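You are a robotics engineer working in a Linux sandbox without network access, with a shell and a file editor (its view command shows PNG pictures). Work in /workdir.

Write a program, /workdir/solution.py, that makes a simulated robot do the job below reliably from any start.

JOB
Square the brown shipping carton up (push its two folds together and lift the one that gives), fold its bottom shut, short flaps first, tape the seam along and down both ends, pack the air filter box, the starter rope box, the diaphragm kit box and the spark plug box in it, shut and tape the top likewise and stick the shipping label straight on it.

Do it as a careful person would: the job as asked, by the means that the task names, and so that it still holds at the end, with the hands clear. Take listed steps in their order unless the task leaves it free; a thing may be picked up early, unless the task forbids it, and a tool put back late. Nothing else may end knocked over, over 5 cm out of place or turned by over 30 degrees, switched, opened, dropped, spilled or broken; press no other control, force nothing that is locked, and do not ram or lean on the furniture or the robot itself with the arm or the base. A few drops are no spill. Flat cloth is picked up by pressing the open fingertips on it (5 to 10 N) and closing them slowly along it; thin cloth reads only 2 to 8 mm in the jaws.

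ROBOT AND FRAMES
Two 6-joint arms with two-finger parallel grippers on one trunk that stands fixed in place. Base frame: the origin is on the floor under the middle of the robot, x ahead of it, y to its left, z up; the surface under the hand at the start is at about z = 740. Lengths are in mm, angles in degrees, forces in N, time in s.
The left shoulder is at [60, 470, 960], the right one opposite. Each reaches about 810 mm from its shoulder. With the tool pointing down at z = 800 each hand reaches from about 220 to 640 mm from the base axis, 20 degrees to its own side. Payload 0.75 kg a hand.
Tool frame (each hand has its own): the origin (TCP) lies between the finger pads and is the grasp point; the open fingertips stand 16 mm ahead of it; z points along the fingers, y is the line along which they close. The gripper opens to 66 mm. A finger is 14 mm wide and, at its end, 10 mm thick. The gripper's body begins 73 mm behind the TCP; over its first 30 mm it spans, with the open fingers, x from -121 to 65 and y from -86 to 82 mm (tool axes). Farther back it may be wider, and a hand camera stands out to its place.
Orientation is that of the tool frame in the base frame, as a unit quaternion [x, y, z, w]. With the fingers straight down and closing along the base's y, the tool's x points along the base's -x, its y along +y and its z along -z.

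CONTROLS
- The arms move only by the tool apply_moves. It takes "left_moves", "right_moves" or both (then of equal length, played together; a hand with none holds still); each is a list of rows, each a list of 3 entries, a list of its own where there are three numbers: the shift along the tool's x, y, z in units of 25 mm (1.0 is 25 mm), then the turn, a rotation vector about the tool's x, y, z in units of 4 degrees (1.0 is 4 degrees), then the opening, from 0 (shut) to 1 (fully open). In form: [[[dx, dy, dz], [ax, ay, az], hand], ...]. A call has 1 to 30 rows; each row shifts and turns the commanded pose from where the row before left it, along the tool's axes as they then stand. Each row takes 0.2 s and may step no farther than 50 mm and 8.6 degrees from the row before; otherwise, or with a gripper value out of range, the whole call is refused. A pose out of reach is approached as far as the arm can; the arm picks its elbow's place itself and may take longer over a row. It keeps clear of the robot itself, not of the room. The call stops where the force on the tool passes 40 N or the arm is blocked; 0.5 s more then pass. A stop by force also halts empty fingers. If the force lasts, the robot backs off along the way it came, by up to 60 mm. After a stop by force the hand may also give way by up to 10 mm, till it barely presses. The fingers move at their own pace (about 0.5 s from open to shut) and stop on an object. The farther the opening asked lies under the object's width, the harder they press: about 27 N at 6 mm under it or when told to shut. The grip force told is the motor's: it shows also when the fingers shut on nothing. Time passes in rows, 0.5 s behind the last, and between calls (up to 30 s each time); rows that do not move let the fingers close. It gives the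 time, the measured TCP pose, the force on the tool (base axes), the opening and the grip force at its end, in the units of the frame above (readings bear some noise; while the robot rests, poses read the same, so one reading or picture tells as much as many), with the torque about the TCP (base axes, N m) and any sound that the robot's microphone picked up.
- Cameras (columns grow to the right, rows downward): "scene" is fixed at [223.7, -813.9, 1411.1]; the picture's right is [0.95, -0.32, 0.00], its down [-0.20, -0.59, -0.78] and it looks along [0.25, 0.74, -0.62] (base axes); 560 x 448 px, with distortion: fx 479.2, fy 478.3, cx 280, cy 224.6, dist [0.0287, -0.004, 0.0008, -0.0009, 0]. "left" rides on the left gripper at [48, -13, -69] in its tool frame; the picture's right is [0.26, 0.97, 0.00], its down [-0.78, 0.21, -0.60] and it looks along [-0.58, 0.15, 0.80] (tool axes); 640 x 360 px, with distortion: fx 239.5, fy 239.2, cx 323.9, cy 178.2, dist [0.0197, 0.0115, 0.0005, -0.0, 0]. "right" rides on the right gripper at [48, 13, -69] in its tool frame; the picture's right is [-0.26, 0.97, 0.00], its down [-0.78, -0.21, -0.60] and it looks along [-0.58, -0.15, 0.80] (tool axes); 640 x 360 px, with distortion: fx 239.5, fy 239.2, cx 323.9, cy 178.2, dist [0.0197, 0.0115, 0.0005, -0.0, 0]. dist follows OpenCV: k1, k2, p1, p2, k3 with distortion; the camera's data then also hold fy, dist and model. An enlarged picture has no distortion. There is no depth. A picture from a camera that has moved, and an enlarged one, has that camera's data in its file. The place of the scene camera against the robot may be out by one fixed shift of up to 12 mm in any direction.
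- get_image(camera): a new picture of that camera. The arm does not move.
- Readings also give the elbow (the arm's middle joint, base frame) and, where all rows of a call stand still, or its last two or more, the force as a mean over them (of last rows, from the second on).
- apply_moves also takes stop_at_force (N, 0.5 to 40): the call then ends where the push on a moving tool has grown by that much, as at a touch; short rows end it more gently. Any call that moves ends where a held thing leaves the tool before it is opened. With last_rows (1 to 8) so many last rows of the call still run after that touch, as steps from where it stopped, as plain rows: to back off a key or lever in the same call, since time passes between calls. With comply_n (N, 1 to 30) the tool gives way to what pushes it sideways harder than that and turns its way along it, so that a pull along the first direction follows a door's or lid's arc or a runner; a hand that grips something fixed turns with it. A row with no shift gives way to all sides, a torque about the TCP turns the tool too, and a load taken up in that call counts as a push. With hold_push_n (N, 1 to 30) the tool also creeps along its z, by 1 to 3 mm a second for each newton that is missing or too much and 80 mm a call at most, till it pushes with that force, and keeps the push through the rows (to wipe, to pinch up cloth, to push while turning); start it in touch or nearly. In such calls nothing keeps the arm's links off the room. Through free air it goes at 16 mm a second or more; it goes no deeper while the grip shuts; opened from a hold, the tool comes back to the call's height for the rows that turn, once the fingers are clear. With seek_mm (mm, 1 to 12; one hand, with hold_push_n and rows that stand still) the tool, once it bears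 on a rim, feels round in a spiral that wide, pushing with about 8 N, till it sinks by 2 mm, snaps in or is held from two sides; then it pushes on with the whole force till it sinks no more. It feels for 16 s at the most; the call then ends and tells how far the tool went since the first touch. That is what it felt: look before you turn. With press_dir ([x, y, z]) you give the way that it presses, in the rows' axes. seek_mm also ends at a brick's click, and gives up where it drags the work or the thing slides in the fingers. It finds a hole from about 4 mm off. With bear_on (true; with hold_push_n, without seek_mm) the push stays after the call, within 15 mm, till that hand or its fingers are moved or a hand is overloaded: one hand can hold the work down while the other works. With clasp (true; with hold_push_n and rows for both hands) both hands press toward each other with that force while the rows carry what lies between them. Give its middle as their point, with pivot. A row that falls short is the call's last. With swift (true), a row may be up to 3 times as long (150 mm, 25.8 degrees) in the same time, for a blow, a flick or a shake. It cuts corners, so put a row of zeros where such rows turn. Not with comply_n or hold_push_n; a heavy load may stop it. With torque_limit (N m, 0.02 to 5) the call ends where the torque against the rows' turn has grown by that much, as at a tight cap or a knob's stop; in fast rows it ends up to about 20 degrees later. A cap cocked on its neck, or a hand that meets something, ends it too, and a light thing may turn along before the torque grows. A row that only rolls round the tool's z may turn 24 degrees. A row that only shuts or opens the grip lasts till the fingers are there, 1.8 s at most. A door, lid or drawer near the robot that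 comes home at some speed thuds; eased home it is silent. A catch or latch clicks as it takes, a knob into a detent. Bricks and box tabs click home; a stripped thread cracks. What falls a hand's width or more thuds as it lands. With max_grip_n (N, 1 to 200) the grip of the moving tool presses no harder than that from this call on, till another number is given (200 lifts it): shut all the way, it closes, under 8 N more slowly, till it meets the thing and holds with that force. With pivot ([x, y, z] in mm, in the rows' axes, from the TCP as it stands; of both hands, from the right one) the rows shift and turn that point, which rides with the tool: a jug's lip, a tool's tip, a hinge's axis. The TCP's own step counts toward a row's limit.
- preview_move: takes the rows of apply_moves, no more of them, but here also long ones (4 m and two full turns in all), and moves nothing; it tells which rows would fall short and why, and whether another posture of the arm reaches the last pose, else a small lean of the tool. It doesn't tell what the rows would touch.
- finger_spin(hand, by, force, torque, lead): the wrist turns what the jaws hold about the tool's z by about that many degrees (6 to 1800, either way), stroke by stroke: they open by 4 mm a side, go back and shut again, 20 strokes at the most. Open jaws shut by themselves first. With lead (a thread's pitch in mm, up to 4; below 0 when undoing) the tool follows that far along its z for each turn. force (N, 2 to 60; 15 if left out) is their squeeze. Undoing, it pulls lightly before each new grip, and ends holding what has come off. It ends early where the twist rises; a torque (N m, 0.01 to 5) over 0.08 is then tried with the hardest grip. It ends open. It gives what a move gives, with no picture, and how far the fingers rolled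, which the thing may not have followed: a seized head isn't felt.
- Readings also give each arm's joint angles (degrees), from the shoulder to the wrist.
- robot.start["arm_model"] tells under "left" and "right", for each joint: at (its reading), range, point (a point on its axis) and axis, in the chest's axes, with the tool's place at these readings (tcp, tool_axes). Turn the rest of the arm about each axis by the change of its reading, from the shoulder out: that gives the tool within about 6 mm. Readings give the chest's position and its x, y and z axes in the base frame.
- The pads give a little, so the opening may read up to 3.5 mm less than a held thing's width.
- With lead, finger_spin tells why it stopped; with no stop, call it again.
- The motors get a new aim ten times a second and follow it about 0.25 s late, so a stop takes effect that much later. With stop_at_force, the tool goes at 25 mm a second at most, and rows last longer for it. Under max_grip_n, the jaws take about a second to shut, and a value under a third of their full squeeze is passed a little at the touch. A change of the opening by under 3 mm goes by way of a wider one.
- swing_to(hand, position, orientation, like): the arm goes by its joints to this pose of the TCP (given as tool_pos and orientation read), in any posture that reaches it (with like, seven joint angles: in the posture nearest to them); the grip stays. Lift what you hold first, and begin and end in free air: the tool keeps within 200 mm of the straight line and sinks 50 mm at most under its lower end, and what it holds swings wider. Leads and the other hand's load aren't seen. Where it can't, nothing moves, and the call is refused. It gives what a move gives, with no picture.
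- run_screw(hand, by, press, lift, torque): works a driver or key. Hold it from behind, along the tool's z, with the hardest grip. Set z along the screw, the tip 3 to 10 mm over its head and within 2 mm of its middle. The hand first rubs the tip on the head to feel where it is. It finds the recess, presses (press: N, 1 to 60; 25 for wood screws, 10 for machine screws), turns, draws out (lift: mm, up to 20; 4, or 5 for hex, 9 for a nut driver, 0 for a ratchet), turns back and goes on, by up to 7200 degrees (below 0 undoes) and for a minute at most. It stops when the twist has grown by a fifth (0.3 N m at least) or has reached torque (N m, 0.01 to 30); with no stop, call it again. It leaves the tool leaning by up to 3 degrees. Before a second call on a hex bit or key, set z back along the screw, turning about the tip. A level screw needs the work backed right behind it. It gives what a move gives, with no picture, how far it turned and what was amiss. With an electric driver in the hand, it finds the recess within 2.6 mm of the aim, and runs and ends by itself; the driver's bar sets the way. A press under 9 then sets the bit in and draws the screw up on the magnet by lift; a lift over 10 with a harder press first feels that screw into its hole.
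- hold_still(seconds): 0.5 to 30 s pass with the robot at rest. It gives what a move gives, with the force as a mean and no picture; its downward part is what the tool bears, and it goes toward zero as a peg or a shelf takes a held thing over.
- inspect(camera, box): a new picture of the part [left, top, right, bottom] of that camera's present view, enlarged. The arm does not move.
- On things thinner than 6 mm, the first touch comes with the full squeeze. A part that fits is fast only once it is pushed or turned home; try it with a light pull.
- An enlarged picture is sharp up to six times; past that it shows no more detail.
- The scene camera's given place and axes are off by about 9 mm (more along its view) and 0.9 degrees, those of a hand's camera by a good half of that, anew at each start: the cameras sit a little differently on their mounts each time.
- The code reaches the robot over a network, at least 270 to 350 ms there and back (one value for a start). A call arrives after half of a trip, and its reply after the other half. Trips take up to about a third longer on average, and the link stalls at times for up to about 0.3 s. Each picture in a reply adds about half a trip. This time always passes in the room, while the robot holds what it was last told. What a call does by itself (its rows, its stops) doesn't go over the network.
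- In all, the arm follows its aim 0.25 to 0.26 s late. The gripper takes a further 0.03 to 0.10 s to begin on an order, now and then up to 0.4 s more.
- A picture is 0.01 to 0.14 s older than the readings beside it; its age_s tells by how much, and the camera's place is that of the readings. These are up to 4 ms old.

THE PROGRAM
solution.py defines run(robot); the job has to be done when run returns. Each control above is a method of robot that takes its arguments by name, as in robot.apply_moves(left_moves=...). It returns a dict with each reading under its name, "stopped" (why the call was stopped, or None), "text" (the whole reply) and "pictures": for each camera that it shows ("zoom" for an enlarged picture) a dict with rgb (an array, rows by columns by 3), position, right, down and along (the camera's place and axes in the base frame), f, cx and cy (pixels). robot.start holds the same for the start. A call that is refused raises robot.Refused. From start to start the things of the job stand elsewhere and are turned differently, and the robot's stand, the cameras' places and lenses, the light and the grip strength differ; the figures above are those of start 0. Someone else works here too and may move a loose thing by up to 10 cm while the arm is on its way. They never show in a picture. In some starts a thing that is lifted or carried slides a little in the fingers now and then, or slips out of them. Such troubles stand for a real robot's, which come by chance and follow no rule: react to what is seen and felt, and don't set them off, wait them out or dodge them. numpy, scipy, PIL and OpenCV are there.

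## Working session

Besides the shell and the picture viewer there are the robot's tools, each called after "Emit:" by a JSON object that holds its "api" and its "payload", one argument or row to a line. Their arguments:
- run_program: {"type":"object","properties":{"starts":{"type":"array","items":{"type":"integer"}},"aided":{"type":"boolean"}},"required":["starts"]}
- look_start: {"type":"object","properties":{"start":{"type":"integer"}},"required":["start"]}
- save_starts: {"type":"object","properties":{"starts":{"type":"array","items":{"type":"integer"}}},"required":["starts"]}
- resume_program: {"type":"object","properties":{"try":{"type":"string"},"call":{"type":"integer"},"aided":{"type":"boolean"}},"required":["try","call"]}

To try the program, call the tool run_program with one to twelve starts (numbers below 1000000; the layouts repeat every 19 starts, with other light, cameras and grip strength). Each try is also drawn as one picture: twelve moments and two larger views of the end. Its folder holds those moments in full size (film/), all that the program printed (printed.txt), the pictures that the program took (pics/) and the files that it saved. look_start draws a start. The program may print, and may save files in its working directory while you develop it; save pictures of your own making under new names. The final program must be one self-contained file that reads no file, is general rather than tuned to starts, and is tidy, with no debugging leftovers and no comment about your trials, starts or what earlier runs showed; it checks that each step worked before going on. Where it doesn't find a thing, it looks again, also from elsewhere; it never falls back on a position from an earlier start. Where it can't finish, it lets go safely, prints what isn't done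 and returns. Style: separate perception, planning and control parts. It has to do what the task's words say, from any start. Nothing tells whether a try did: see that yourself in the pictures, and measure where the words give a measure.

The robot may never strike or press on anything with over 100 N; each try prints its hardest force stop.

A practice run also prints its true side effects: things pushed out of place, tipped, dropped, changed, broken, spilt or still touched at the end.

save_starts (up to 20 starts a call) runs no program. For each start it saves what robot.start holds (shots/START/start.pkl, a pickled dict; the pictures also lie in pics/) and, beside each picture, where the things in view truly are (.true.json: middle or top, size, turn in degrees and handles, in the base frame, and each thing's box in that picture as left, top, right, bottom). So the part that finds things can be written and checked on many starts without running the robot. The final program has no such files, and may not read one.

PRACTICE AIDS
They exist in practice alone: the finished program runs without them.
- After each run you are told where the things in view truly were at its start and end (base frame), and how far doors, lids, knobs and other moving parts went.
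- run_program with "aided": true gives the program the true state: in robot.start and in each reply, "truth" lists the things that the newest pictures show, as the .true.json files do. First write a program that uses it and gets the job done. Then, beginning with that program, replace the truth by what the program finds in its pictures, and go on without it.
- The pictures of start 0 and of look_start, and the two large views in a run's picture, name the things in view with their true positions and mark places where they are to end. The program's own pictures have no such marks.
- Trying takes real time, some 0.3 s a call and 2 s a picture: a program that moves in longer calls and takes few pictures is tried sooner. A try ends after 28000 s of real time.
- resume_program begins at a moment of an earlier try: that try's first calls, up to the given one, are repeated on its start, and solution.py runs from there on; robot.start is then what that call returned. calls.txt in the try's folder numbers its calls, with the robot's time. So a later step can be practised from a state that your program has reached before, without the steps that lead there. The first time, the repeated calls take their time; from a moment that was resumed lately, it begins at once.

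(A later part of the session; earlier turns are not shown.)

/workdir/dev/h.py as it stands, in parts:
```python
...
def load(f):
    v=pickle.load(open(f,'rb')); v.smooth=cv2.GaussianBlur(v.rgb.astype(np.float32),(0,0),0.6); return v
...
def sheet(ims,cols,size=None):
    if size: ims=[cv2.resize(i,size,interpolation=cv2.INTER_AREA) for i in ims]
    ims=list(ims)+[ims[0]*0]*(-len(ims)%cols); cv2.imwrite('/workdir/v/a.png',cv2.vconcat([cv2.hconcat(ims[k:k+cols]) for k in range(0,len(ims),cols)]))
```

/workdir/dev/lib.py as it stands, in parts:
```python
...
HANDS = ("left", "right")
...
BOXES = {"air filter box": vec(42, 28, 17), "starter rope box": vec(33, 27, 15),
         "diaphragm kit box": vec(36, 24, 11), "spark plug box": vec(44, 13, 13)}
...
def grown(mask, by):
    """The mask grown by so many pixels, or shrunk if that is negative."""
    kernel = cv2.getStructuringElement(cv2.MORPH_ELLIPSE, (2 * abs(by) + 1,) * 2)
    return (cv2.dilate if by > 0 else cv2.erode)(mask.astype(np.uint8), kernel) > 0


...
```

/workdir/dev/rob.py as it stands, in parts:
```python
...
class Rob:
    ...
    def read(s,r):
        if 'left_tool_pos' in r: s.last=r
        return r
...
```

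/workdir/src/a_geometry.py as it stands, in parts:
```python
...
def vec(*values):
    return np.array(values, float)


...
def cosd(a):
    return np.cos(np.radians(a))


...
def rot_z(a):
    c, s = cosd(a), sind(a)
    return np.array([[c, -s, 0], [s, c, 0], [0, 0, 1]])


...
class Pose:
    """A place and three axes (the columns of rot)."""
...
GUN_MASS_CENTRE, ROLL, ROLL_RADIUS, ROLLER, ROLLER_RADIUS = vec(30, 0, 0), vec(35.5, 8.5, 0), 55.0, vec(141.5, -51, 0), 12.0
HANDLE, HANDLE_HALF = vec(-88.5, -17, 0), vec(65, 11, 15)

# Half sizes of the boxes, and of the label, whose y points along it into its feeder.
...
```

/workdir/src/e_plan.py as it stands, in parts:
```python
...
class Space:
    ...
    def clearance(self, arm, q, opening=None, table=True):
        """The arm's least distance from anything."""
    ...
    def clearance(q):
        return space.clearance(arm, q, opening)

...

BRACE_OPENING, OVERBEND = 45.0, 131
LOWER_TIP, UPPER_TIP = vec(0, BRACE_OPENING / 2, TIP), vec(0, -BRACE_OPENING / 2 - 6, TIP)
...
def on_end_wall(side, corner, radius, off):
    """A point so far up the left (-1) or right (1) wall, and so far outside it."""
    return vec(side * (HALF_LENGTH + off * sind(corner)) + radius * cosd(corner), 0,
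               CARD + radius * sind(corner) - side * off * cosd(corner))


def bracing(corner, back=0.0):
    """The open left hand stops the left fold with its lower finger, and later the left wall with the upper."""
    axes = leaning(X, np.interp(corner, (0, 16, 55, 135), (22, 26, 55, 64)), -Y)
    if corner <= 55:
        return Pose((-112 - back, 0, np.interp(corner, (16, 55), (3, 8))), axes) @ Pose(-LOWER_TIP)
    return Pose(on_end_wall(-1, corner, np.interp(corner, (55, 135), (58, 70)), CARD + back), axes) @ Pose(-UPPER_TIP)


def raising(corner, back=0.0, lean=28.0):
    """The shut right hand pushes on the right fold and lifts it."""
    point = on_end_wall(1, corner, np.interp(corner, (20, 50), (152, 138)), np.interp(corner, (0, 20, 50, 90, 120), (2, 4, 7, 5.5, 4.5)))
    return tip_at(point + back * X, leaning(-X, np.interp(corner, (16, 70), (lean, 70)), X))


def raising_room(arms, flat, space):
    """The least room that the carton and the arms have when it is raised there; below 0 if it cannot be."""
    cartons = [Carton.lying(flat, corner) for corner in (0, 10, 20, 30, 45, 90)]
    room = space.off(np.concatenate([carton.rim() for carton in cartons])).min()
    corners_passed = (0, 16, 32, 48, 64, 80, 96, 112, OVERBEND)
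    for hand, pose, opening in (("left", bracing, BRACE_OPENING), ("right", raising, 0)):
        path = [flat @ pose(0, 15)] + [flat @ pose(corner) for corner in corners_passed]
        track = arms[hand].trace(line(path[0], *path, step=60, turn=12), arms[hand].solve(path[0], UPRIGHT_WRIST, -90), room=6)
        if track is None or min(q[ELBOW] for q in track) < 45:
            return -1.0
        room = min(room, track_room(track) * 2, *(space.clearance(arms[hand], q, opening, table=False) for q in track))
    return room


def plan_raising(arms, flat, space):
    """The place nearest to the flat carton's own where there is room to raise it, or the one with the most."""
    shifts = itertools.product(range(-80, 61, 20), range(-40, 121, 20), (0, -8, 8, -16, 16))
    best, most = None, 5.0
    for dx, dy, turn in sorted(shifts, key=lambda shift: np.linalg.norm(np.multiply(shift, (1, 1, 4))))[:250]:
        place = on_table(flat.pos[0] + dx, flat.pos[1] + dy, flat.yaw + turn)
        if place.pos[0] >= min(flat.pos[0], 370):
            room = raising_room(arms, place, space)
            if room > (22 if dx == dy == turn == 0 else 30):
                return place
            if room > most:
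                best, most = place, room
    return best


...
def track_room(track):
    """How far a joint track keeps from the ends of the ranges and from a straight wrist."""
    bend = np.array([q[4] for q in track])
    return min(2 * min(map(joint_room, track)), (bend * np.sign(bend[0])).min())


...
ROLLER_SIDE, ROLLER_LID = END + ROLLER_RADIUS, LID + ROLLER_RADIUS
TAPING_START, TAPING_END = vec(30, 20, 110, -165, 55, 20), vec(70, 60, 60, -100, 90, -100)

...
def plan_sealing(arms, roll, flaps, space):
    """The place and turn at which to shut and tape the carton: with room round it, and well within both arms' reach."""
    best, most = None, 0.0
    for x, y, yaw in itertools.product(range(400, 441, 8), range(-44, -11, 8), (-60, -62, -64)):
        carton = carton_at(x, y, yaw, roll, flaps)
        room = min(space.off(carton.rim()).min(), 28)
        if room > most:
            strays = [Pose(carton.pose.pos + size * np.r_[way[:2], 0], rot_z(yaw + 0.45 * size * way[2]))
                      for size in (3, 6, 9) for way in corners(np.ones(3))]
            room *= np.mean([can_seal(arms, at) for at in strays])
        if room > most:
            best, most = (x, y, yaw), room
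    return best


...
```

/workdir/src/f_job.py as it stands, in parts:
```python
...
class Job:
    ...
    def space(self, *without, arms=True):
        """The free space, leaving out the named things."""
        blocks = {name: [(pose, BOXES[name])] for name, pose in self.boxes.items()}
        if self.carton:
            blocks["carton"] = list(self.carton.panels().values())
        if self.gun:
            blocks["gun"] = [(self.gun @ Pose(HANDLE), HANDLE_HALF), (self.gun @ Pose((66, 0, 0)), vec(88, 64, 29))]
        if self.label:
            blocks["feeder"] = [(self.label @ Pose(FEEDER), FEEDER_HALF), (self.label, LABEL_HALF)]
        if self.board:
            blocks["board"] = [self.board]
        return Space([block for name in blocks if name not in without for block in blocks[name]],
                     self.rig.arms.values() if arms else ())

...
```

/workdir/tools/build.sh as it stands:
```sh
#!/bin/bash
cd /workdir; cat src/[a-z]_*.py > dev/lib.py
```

View /workdir/v/a.png

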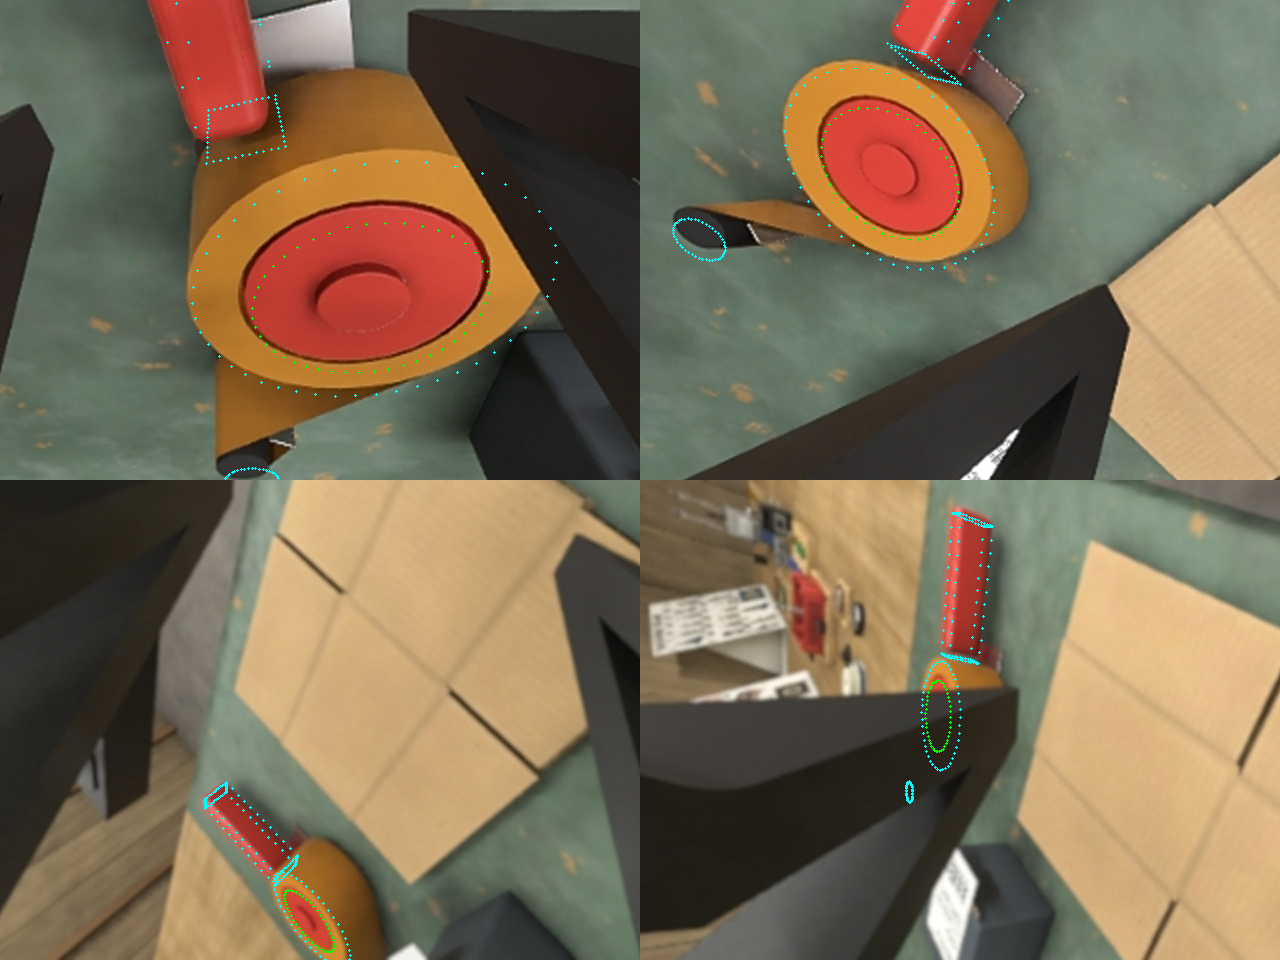

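```bash
cd /workdir; python3 - <<'E'
p='src/a_geometry.py'; s=open(p).read()
s=s.replace('''HANDLE, HANDLE_HALF = vec(-88.5, -17, 0), vec(65, 11, 15)
''','''HANDLE, HANDLE_HALF, HUB_RADIUS = vec(-88.5, -17, 0), vec(65, 11, 15), 37.0
GUN_BLOCKS = ([(Pose(HANDLE), HANDLE_HALF), (Pose((110, -38, 0)), vec(44, 25, 29))] +
              [(Pose(ROLL, rot_z(turn)), vec(52, 22, 29)) for turn in range(0, 180, 45)])
''')
open(p,'w').write(s)
p='src/f_job.py'; s=open(p).read()
s=s.replace("[(self.gun @ Pose(HANDLE), HANDLE_HALF), (self.gun @ Pose((66, 0, 0)), vec(88, 64, 29))]","[(self.gun @ pose, half) for pose, half in GUN_BLOCKS]")
open(p,'w').write(s)
p='src/e_plan.py'; s=open(p).read()
s=s.replace("BRACE_OPENING, OVERBEND = 45.0, 131","BRACE_OPENING, OVERBEND, FOLD_LANE = 45.0, 131, -15.0")
s=s.replace("radius * cosd(corner), 0,\n","radius * cosd(corner), FOLD_LANE,\n").replace("Pose((-112 - back, 0, np","Pose((-112 - back, FOLD_LANE, np")
s=s.replace("lean=28.0","lean=26.0").replace("(22 if dx == dy == turn == 0 else 30)","(12 if dx == dy == turn == 0 else 20)")
s=s.replace("range(-80, 61, 20), range(-40, 121, 20), (0, -8, 8, -16, 16))","range(-75, 61, 15), range(-45, 106, 15), (0, -7, 7, -14, 14))").replace("[:250]","[:350]")
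s=s.replace('''        room = min(room, track_room(track) * 2, *(space.clearance(arms[hand], q, opening, table=False) for q in track))
''','''        room = min(room, 2 * track_room(track), *(space.clearance(arms[hand], q, opening, table=False) for q in track))
''')
s=s.replace('''    for hand, pose, opening in (("left", bracing, BRACE_OPENING), ("right", raising, 0)):
''','''    for hand, pose, opening in (("right", raising, 0), ("left", bracing, BRACE_OPENING)):
        if room < 0:
            break
''')
s=s.replace("itertools.product(range(400, 441, 8), range(-44, -11, 8), (-60, -62, -64)):","sorted(itertools.product(range(396, 437, 8), range(-44, -11, 8), (-60, -62, -64)),\n                            key=lambda spot: np.abs(np.subtract(spot, SEALING_SPOT) * (1, 1, 3)).sum()):")
s=s.replace("TAPING_START, TAPING_END =","SEALING_SPOT = (420, -28, -62)\nTAPING_START, TAPING_END =")
open(p,'w').write(s)
E
sh tools/build.sh; cd dev; python3 t_sq.py
```

```text
0 [ 392. -119.] -68 -13 -> [392. -44.] -75 30 [72, 91, 95, 100] (412, -28, -62) 239 path 206 [True, True] (412, -28, -62) 5.3 2.7
1 [422.  65.] -83 -13 -> [407.  80.] -90 21 [102, 104, 91, 101] (412, -28, -62) 58 path 41 [True, True] (412, -28, -62) 0.8 2.9
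2 [403. -22.] -111 32 -> [403. -22.] -111 32 [70, 70, 133, 133] (412, -28, -62) 59 path 39 [True, True] (412, -28, -62) 0.1 3.2
3 [317. -72.] -107 16 -> [317. -72.] -107 16 [81, 81, 152, 152] (412, -28, -62) 71 path 47 [True, False] (412, -28, -62) 0.1 3.1
4 [405. -45.] -90 7 -> [390. -30.] -90 21 [81, 87, 116, 118] (412, -28, -62) 123 path 87 [True, True] (412, -28, -62) 0.3 3.1
5 [456.  62.] -103 43 -> [456.  62.] -103 43 [79, 79, 106, 106] (412, -28, -62) 99 path 70 [True, True] (412, -28, -62) 0.1 2.9
6 [405. -45.] -90 7 -> [390. -30.] -90 21 [81, 87, 116, 118] (412, -28, -62) 123 path 87 [True, True] (412, -28, -62) 0.3 2.8
7 [342. -30.] -81 -13 -> [342.   0.] -95 31 [100, 100, 118, 130] (412, -28, -62) 163 path 151 [True, True] (412, -28, -62) 3.5 3.1
8 [397.  66.] -101 1 -> [397. 126.] -101 23 [97, 105, 115, 105] (396, -28, -64) 28 path 11 [True, True] (396, -28, -64) 3.0 5.3
9 [443.   7.] -95 14 -> [443.   7.] -95 14 [79, 79, 108, 108] (412, -28, -62) 166 path 131 [True, True] (412, -28, -62) 0.1 2.9
10 [430.  10.] -90 7 -> [415.  25.] -90 21 [87, 93, 105, 107] (412, -28, -62) 83 path 65 [True, True] (412, -28, -62) 0.3 2.9
11 [455. 105.] -90 7 -> [440. 120.] -90 21 [96, 102, 85, 86] (412, -28, -62) 65 path 37 [True, True] (412, -28, -62) 0.3 3.0
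12 [433.  41.] -75 -5 -> [418.  56.] -89 21 [100, 98, 79, 101] (412, -28, -62) 74 path 56 [True, True] (412, -28, -62) 2.8 2.9
13 [455.  55.] -90 7 -> [440.  70.] -90 21 [89, 95, 93, 95] (412, -28, -62) 77 path 62 [True, True] (412, -28, -62) 0.3 3.0
14 [405.  55.] -90 7 -> [390.  70.] -90 21 [100, 106, 105, 106] (412, -28, -62) 43 path 34 [True, True] (412, -28, -62) 0.3 2.8
15 [405.  55.] -90 7 -> [390.  70.] -90 21 [100, 106, 105, 106] (412, -28, -62) 43 path 34 [True, True] (412, -28, -62) 0.3 2.9
16 [426. -78.] -102 40 -> [426. -78.] -102 40 [55, 55, 127, 127] (412, -28, -62) 152 path 86 [True, True] (412, -28, -62) 0.1 2.9
17 [ 421. -128.] -74 -3 -> [ 391. -113.] -88 20 [61, 66, 96, 121] (412, -28, -62) 173 path 80 [True, True] (412, -28, -62) 4.0 2.8
18 [451.  21.] -99 27 -> [451.  21.] -99 27 [77, 77, 109, 109] (412, -28, -62) 75 path 41 [True, True] (412, -28, -62) 0.1 2.8
```

Emit:
{"api": "save_starts", "payload": {
  "starts": [19,20,21,22,23,24,25,26,27,28,29,30,31,32,33,34,35,36,37,38]
}}

```text
shots/19: start.pkl, pics/000_scene.true.json, pics/000_right.true.json, pics/000_left.true.json
shots/20: start.pkl, pics/000_scene.true.json, pics/000_right.true.json, pics/000_left.true.json
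shots/21: start.pkl, pics/000_scene.true.json, pics/000_right.true.json, pics/000_left.true.json
shots/22: start.pkl, pics/000_scene.true.json, pics/000_right.true.json, pics/000_left.true.json
shots/23: start.pkl, pics/000_scene.true.json, pics/000_right.true.json, pics/000_left.true.json
shots/24: start.pkl, pics/000_scene.true.json, pics/000_right.true.json, pics/000_left.true.json
shots/25: start.pkl, pics/000_scene.true.json, pics/000_right.true.json, pics/000_left.true.json
shots/26: start.pkl, pics/000_scene.true.json, pics/000_right.true.json, pics/000_left.true.json
shots/27: start.pkl, pics/000_scene.true.json, pics/000_right.true.json, pics/000_left.true.json
shots/28: start.pkl, pics/000_scene.true.json, pics/000_right.true.json, pics/000_left.true.json
shots/29: start.pkl, pics/000_scene.true.json, pics/000_right.true.json, pics/000_left.true.json
shots/30: start.pkl, pics/000_scene.true.json, pics/000_right.true.json, pics/000_left.true.json
shots/31: start.pkl, pics/000_scene.true.json, pics/000_right.true.json, pics/000_left.true.json
shots/32: start.pkl, pics/000_scene.true.json, pics/000_right.true.json, pics/000_left.true.json
shots/33: start.pkl, pics/000_scene.true.json, pics/000_right.true.json, pics/000_left.true.json
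shots/34: start.pkl, pics/000_scene.true.json, pics/000_right.true.json, pics/000_left.true.json
shots/35: start.pkl, pics/000_scene.true.json, pics/000_right.true.json, pics/000_left.true.json
shots/36: start.pkl, pics/000_scene.true.json, pics/000_right.true.json, pics/000_left.true.json
shots/37: start.pkl, pics/000_scene.true.json, pics/000_right.true.json, pics/000_left.true.json
shots/38: start.pkl, pics/000_scene.true.json, pics/000_right.true.json, pics/000_left.true.json
```

```bash
cd /workdir/dev; python3 - <<'E'
from h import *
import json
rows={n:[] for n in list(BOXES)+['shipping label','red tape gun']}
for k in range(39):
    for cam in HANDS:
        im=cv2.imread(f'../shots/{k}/pics/000_{cam}.png')
        for t in json.load(open(f'../shots/{k}/pics/000_{cam}.true.json'))['things']:
            if t['name'] in rows and 'box' in t:
                a,b,c,d=t['box']
                if a>2 and b>2 and c<637 and d<357 and min(c-a,d-b)>16:
                    s=max(c-a,d-b)//2+8; x,y=(a+c)//2,(b+d)//2; p=cv2.copyMakeBorder(im,200,200,200,200,0)[y+200-s:y+200+s,x+200-s:x+200+s]
                    rows[t['name']].append(cv2.resize(p,(80,80),interpolation=cv2.INTER_AREA))
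print({n:len(r) for n,r in rows.items()}); ims=[]
for r in rows.values(): ims+=(r+[np.zeros((80,80,3),np.uint8)]*32)[:32 if len(r)>18 else 16]
sheet(ims,16)
E
```

```text
{'air filter box': 27, 'starter rope box': 40, 'diaphragm kit box': 44, 'spark plug box': 35, 'shipping label': 38, 'red tape gun': 9}
```

View /workdir/v/a.png

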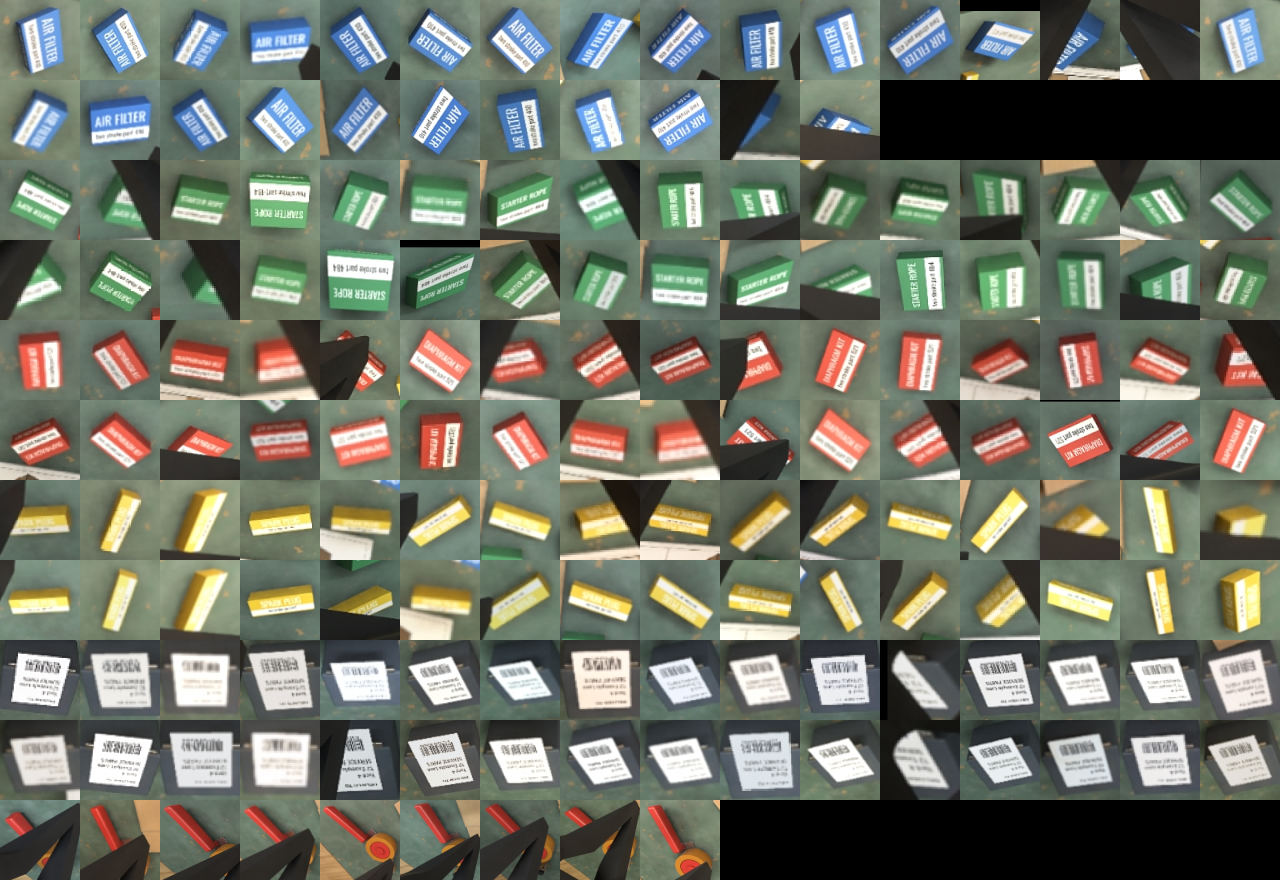

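```bash
cd /workdir/dev; python3 - <<'E'
from h import *
import json
S={}
def add(n,px):
    if len(px)>20:
        l=np.log(px+4.); S.setdefault(n,[]).append(np.r_[np.median(l[:,0]-l[:,1]),np.median(l[:,2]-l[:,1]),np.median(px.max(1))])
for k in range(39):
    for cam in HANDS:
        im=cv2.GaussianBlur(cv2.imread(f'../shots/{k}/pics/000_{cam}.png')[...,::-1].astype(np.float32),(0,0),.6); l=np.log(im+4); u,v=l[...,0]-l[...,1],l[...,2]-l[...,1]
        tab=(u<-.05)&(u>-.45)&(v<.1)&(v>-.35)&(im.max(2)>60); add('table',im[tab]); t=np.median(u[tab]),np.median(v[tab])
        S.setdefault('tabspread',[]).append(np.r_[np.percentile(u[grown(tab,-3)],.5)-t[0],np.percentile(v[grown(tab,-3)],.5)-t[1],0])
        add('card',im[grown((u>.08)&(u<.45)&(v<-.12)&(im[...,0]>130),-5)]); add('finger',im[300:,480:600].reshape(-1,3))
        for t in json.load(open(f'../shots/{k}/pics/000_{cam}.true.json'))['things']:
            if 'box' not in t: continue
            a,b,c,d=np.clip(t['box'],0,999); m=np.zeros(u.shape,bool); m[b:d,a:c]=1; n=t['name']
            sel={'air filter box':v>.2,'starter rope box':u<-.42,'diaphragm kit box':u>.55,'spark plug box':(v<-.6)&(u<.3),'red tape gun':u>.6,'shipping label':im.min(2)>130}.get(n)
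            if sel is not None:
                px=im[m&grown(sel,-1)]; add(n,px)
                if len(px)>60 and n!='shipping label': b_=px.max(1); add(n+' dark',px[b_<np.percentile(b_,20)]); add(n+' light',px[b_>np.percentile(b_,70)])
            if n=='red tape gun': add('roll',im[m&grown((u>.25)&(u<.6)&(v<-.7),-1)])
            if n=='shipping label': add('feeder',im[grown(m,6)&~m&(im.max(2)<100)&(u>-.3)&(v>.03)])
for n,r in S.items(): r=np.array(r); print(f'{n:26s}{len(r):3d}',*['[%.2f %.2f %.2f]'%tuple(np.percentile(r[:,j],(0,50,100))) for j in(0,1)],np.percentile(r[:,2],(0,50,100)).round())
E
```

```text
table                      78 [-0.21 -0.14 -0.07] [-0.21 -0.14 -0.05] [ 96. 126. 151.]
tabspread                  78 [-0.05 -0.04 -0.04] [-0.05 -0.04 -0.03] [0. 0. 0.]
card                       78 [0.12 0.19 0.26] [-0.39 -0.32 -0.23] [155. 204. 243.]
finger                     78 [-0.01 0.05 0.20] [-0.32 -0.07 0.01] [ 13.  47. 252.]
starter rope box           52 [-0.64 -0.53 -0.45] [-0.60 -0.41 -0.30] [ 49. 135. 189.]
starter rope box dark      47 [-0.60 -0.50 -0.44] [-0.52 -0.41 -0.30] [ 47.  87. 154.]
starter rope box light     49 [-0.64 -0.54 -0.44] [-0.47 -0.41 -0.29] [ 89. 169. 193.]
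diaphragm kit box          51 [0.65 0.83 0.94] [-0.27 -0.21 -0.14] [ 81. 197. 254.]
diaphragm kit box dark     45 [0.65 0.83 0.92] [-0.31 -0.21 -0.14] [ 69. 128. 242.]
diaphragm kit box light    49 [0.67 0.83 0.96] [-0.28 -0.21 -0.15] [ 88. 225. 255.]
spark plug box             56 [0.02 0.17 0.27] [-1.16 -0.92 -0.65] [ 97. 175. 254.]
spark plug box dark        51 [0.12 0.19 0.28] [-1.24 -0.92 -0.73] [ 82. 142. 224.]
spark plug box light       52 [0.00 0.13 0.23] [-1.18 -0.88 -0.65] [106. 243. 255.]
shipping label             45 [-0.04 0.00 0.06] [-0.07 -0.00 0.04] [213. 240. 253.]
feeder                     33 [-0.15 -0.06 0.02] [0.03 0.06 0.11] [55. 79. 96.]
air filter box             55 [-0.59 -0.41 -0.34] [0.28 0.39 0.52] [ 61. 192. 241.]
air filter box dark        51 [-0.50 -0.39 -0.24] [0.24 0.38 0.49] [ 53. 113. 205.]
air filter box light       54 [-0.58 -0.43 -0.31] [0.30 0.40 0.48] [ 70. 216. 248.]
red tape gun               11 [0.93 1.11 1.17] [-0.26 -0.18 -0.10] [150. 175. 248.]
red tape gun dark          11 [0.96 1.08 1.13] [-0.28 -0.20 -0.10] [121. 134. 151.]
red tape gun light         11 [0.89 1.04 1.12] [-0.22 -0.14 -0.08] [182. 215. 255.]
roll                       10 [0.36 0.41 0.46] [-0.98 -0.91 -0.78] [146. 179. 243.]
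```

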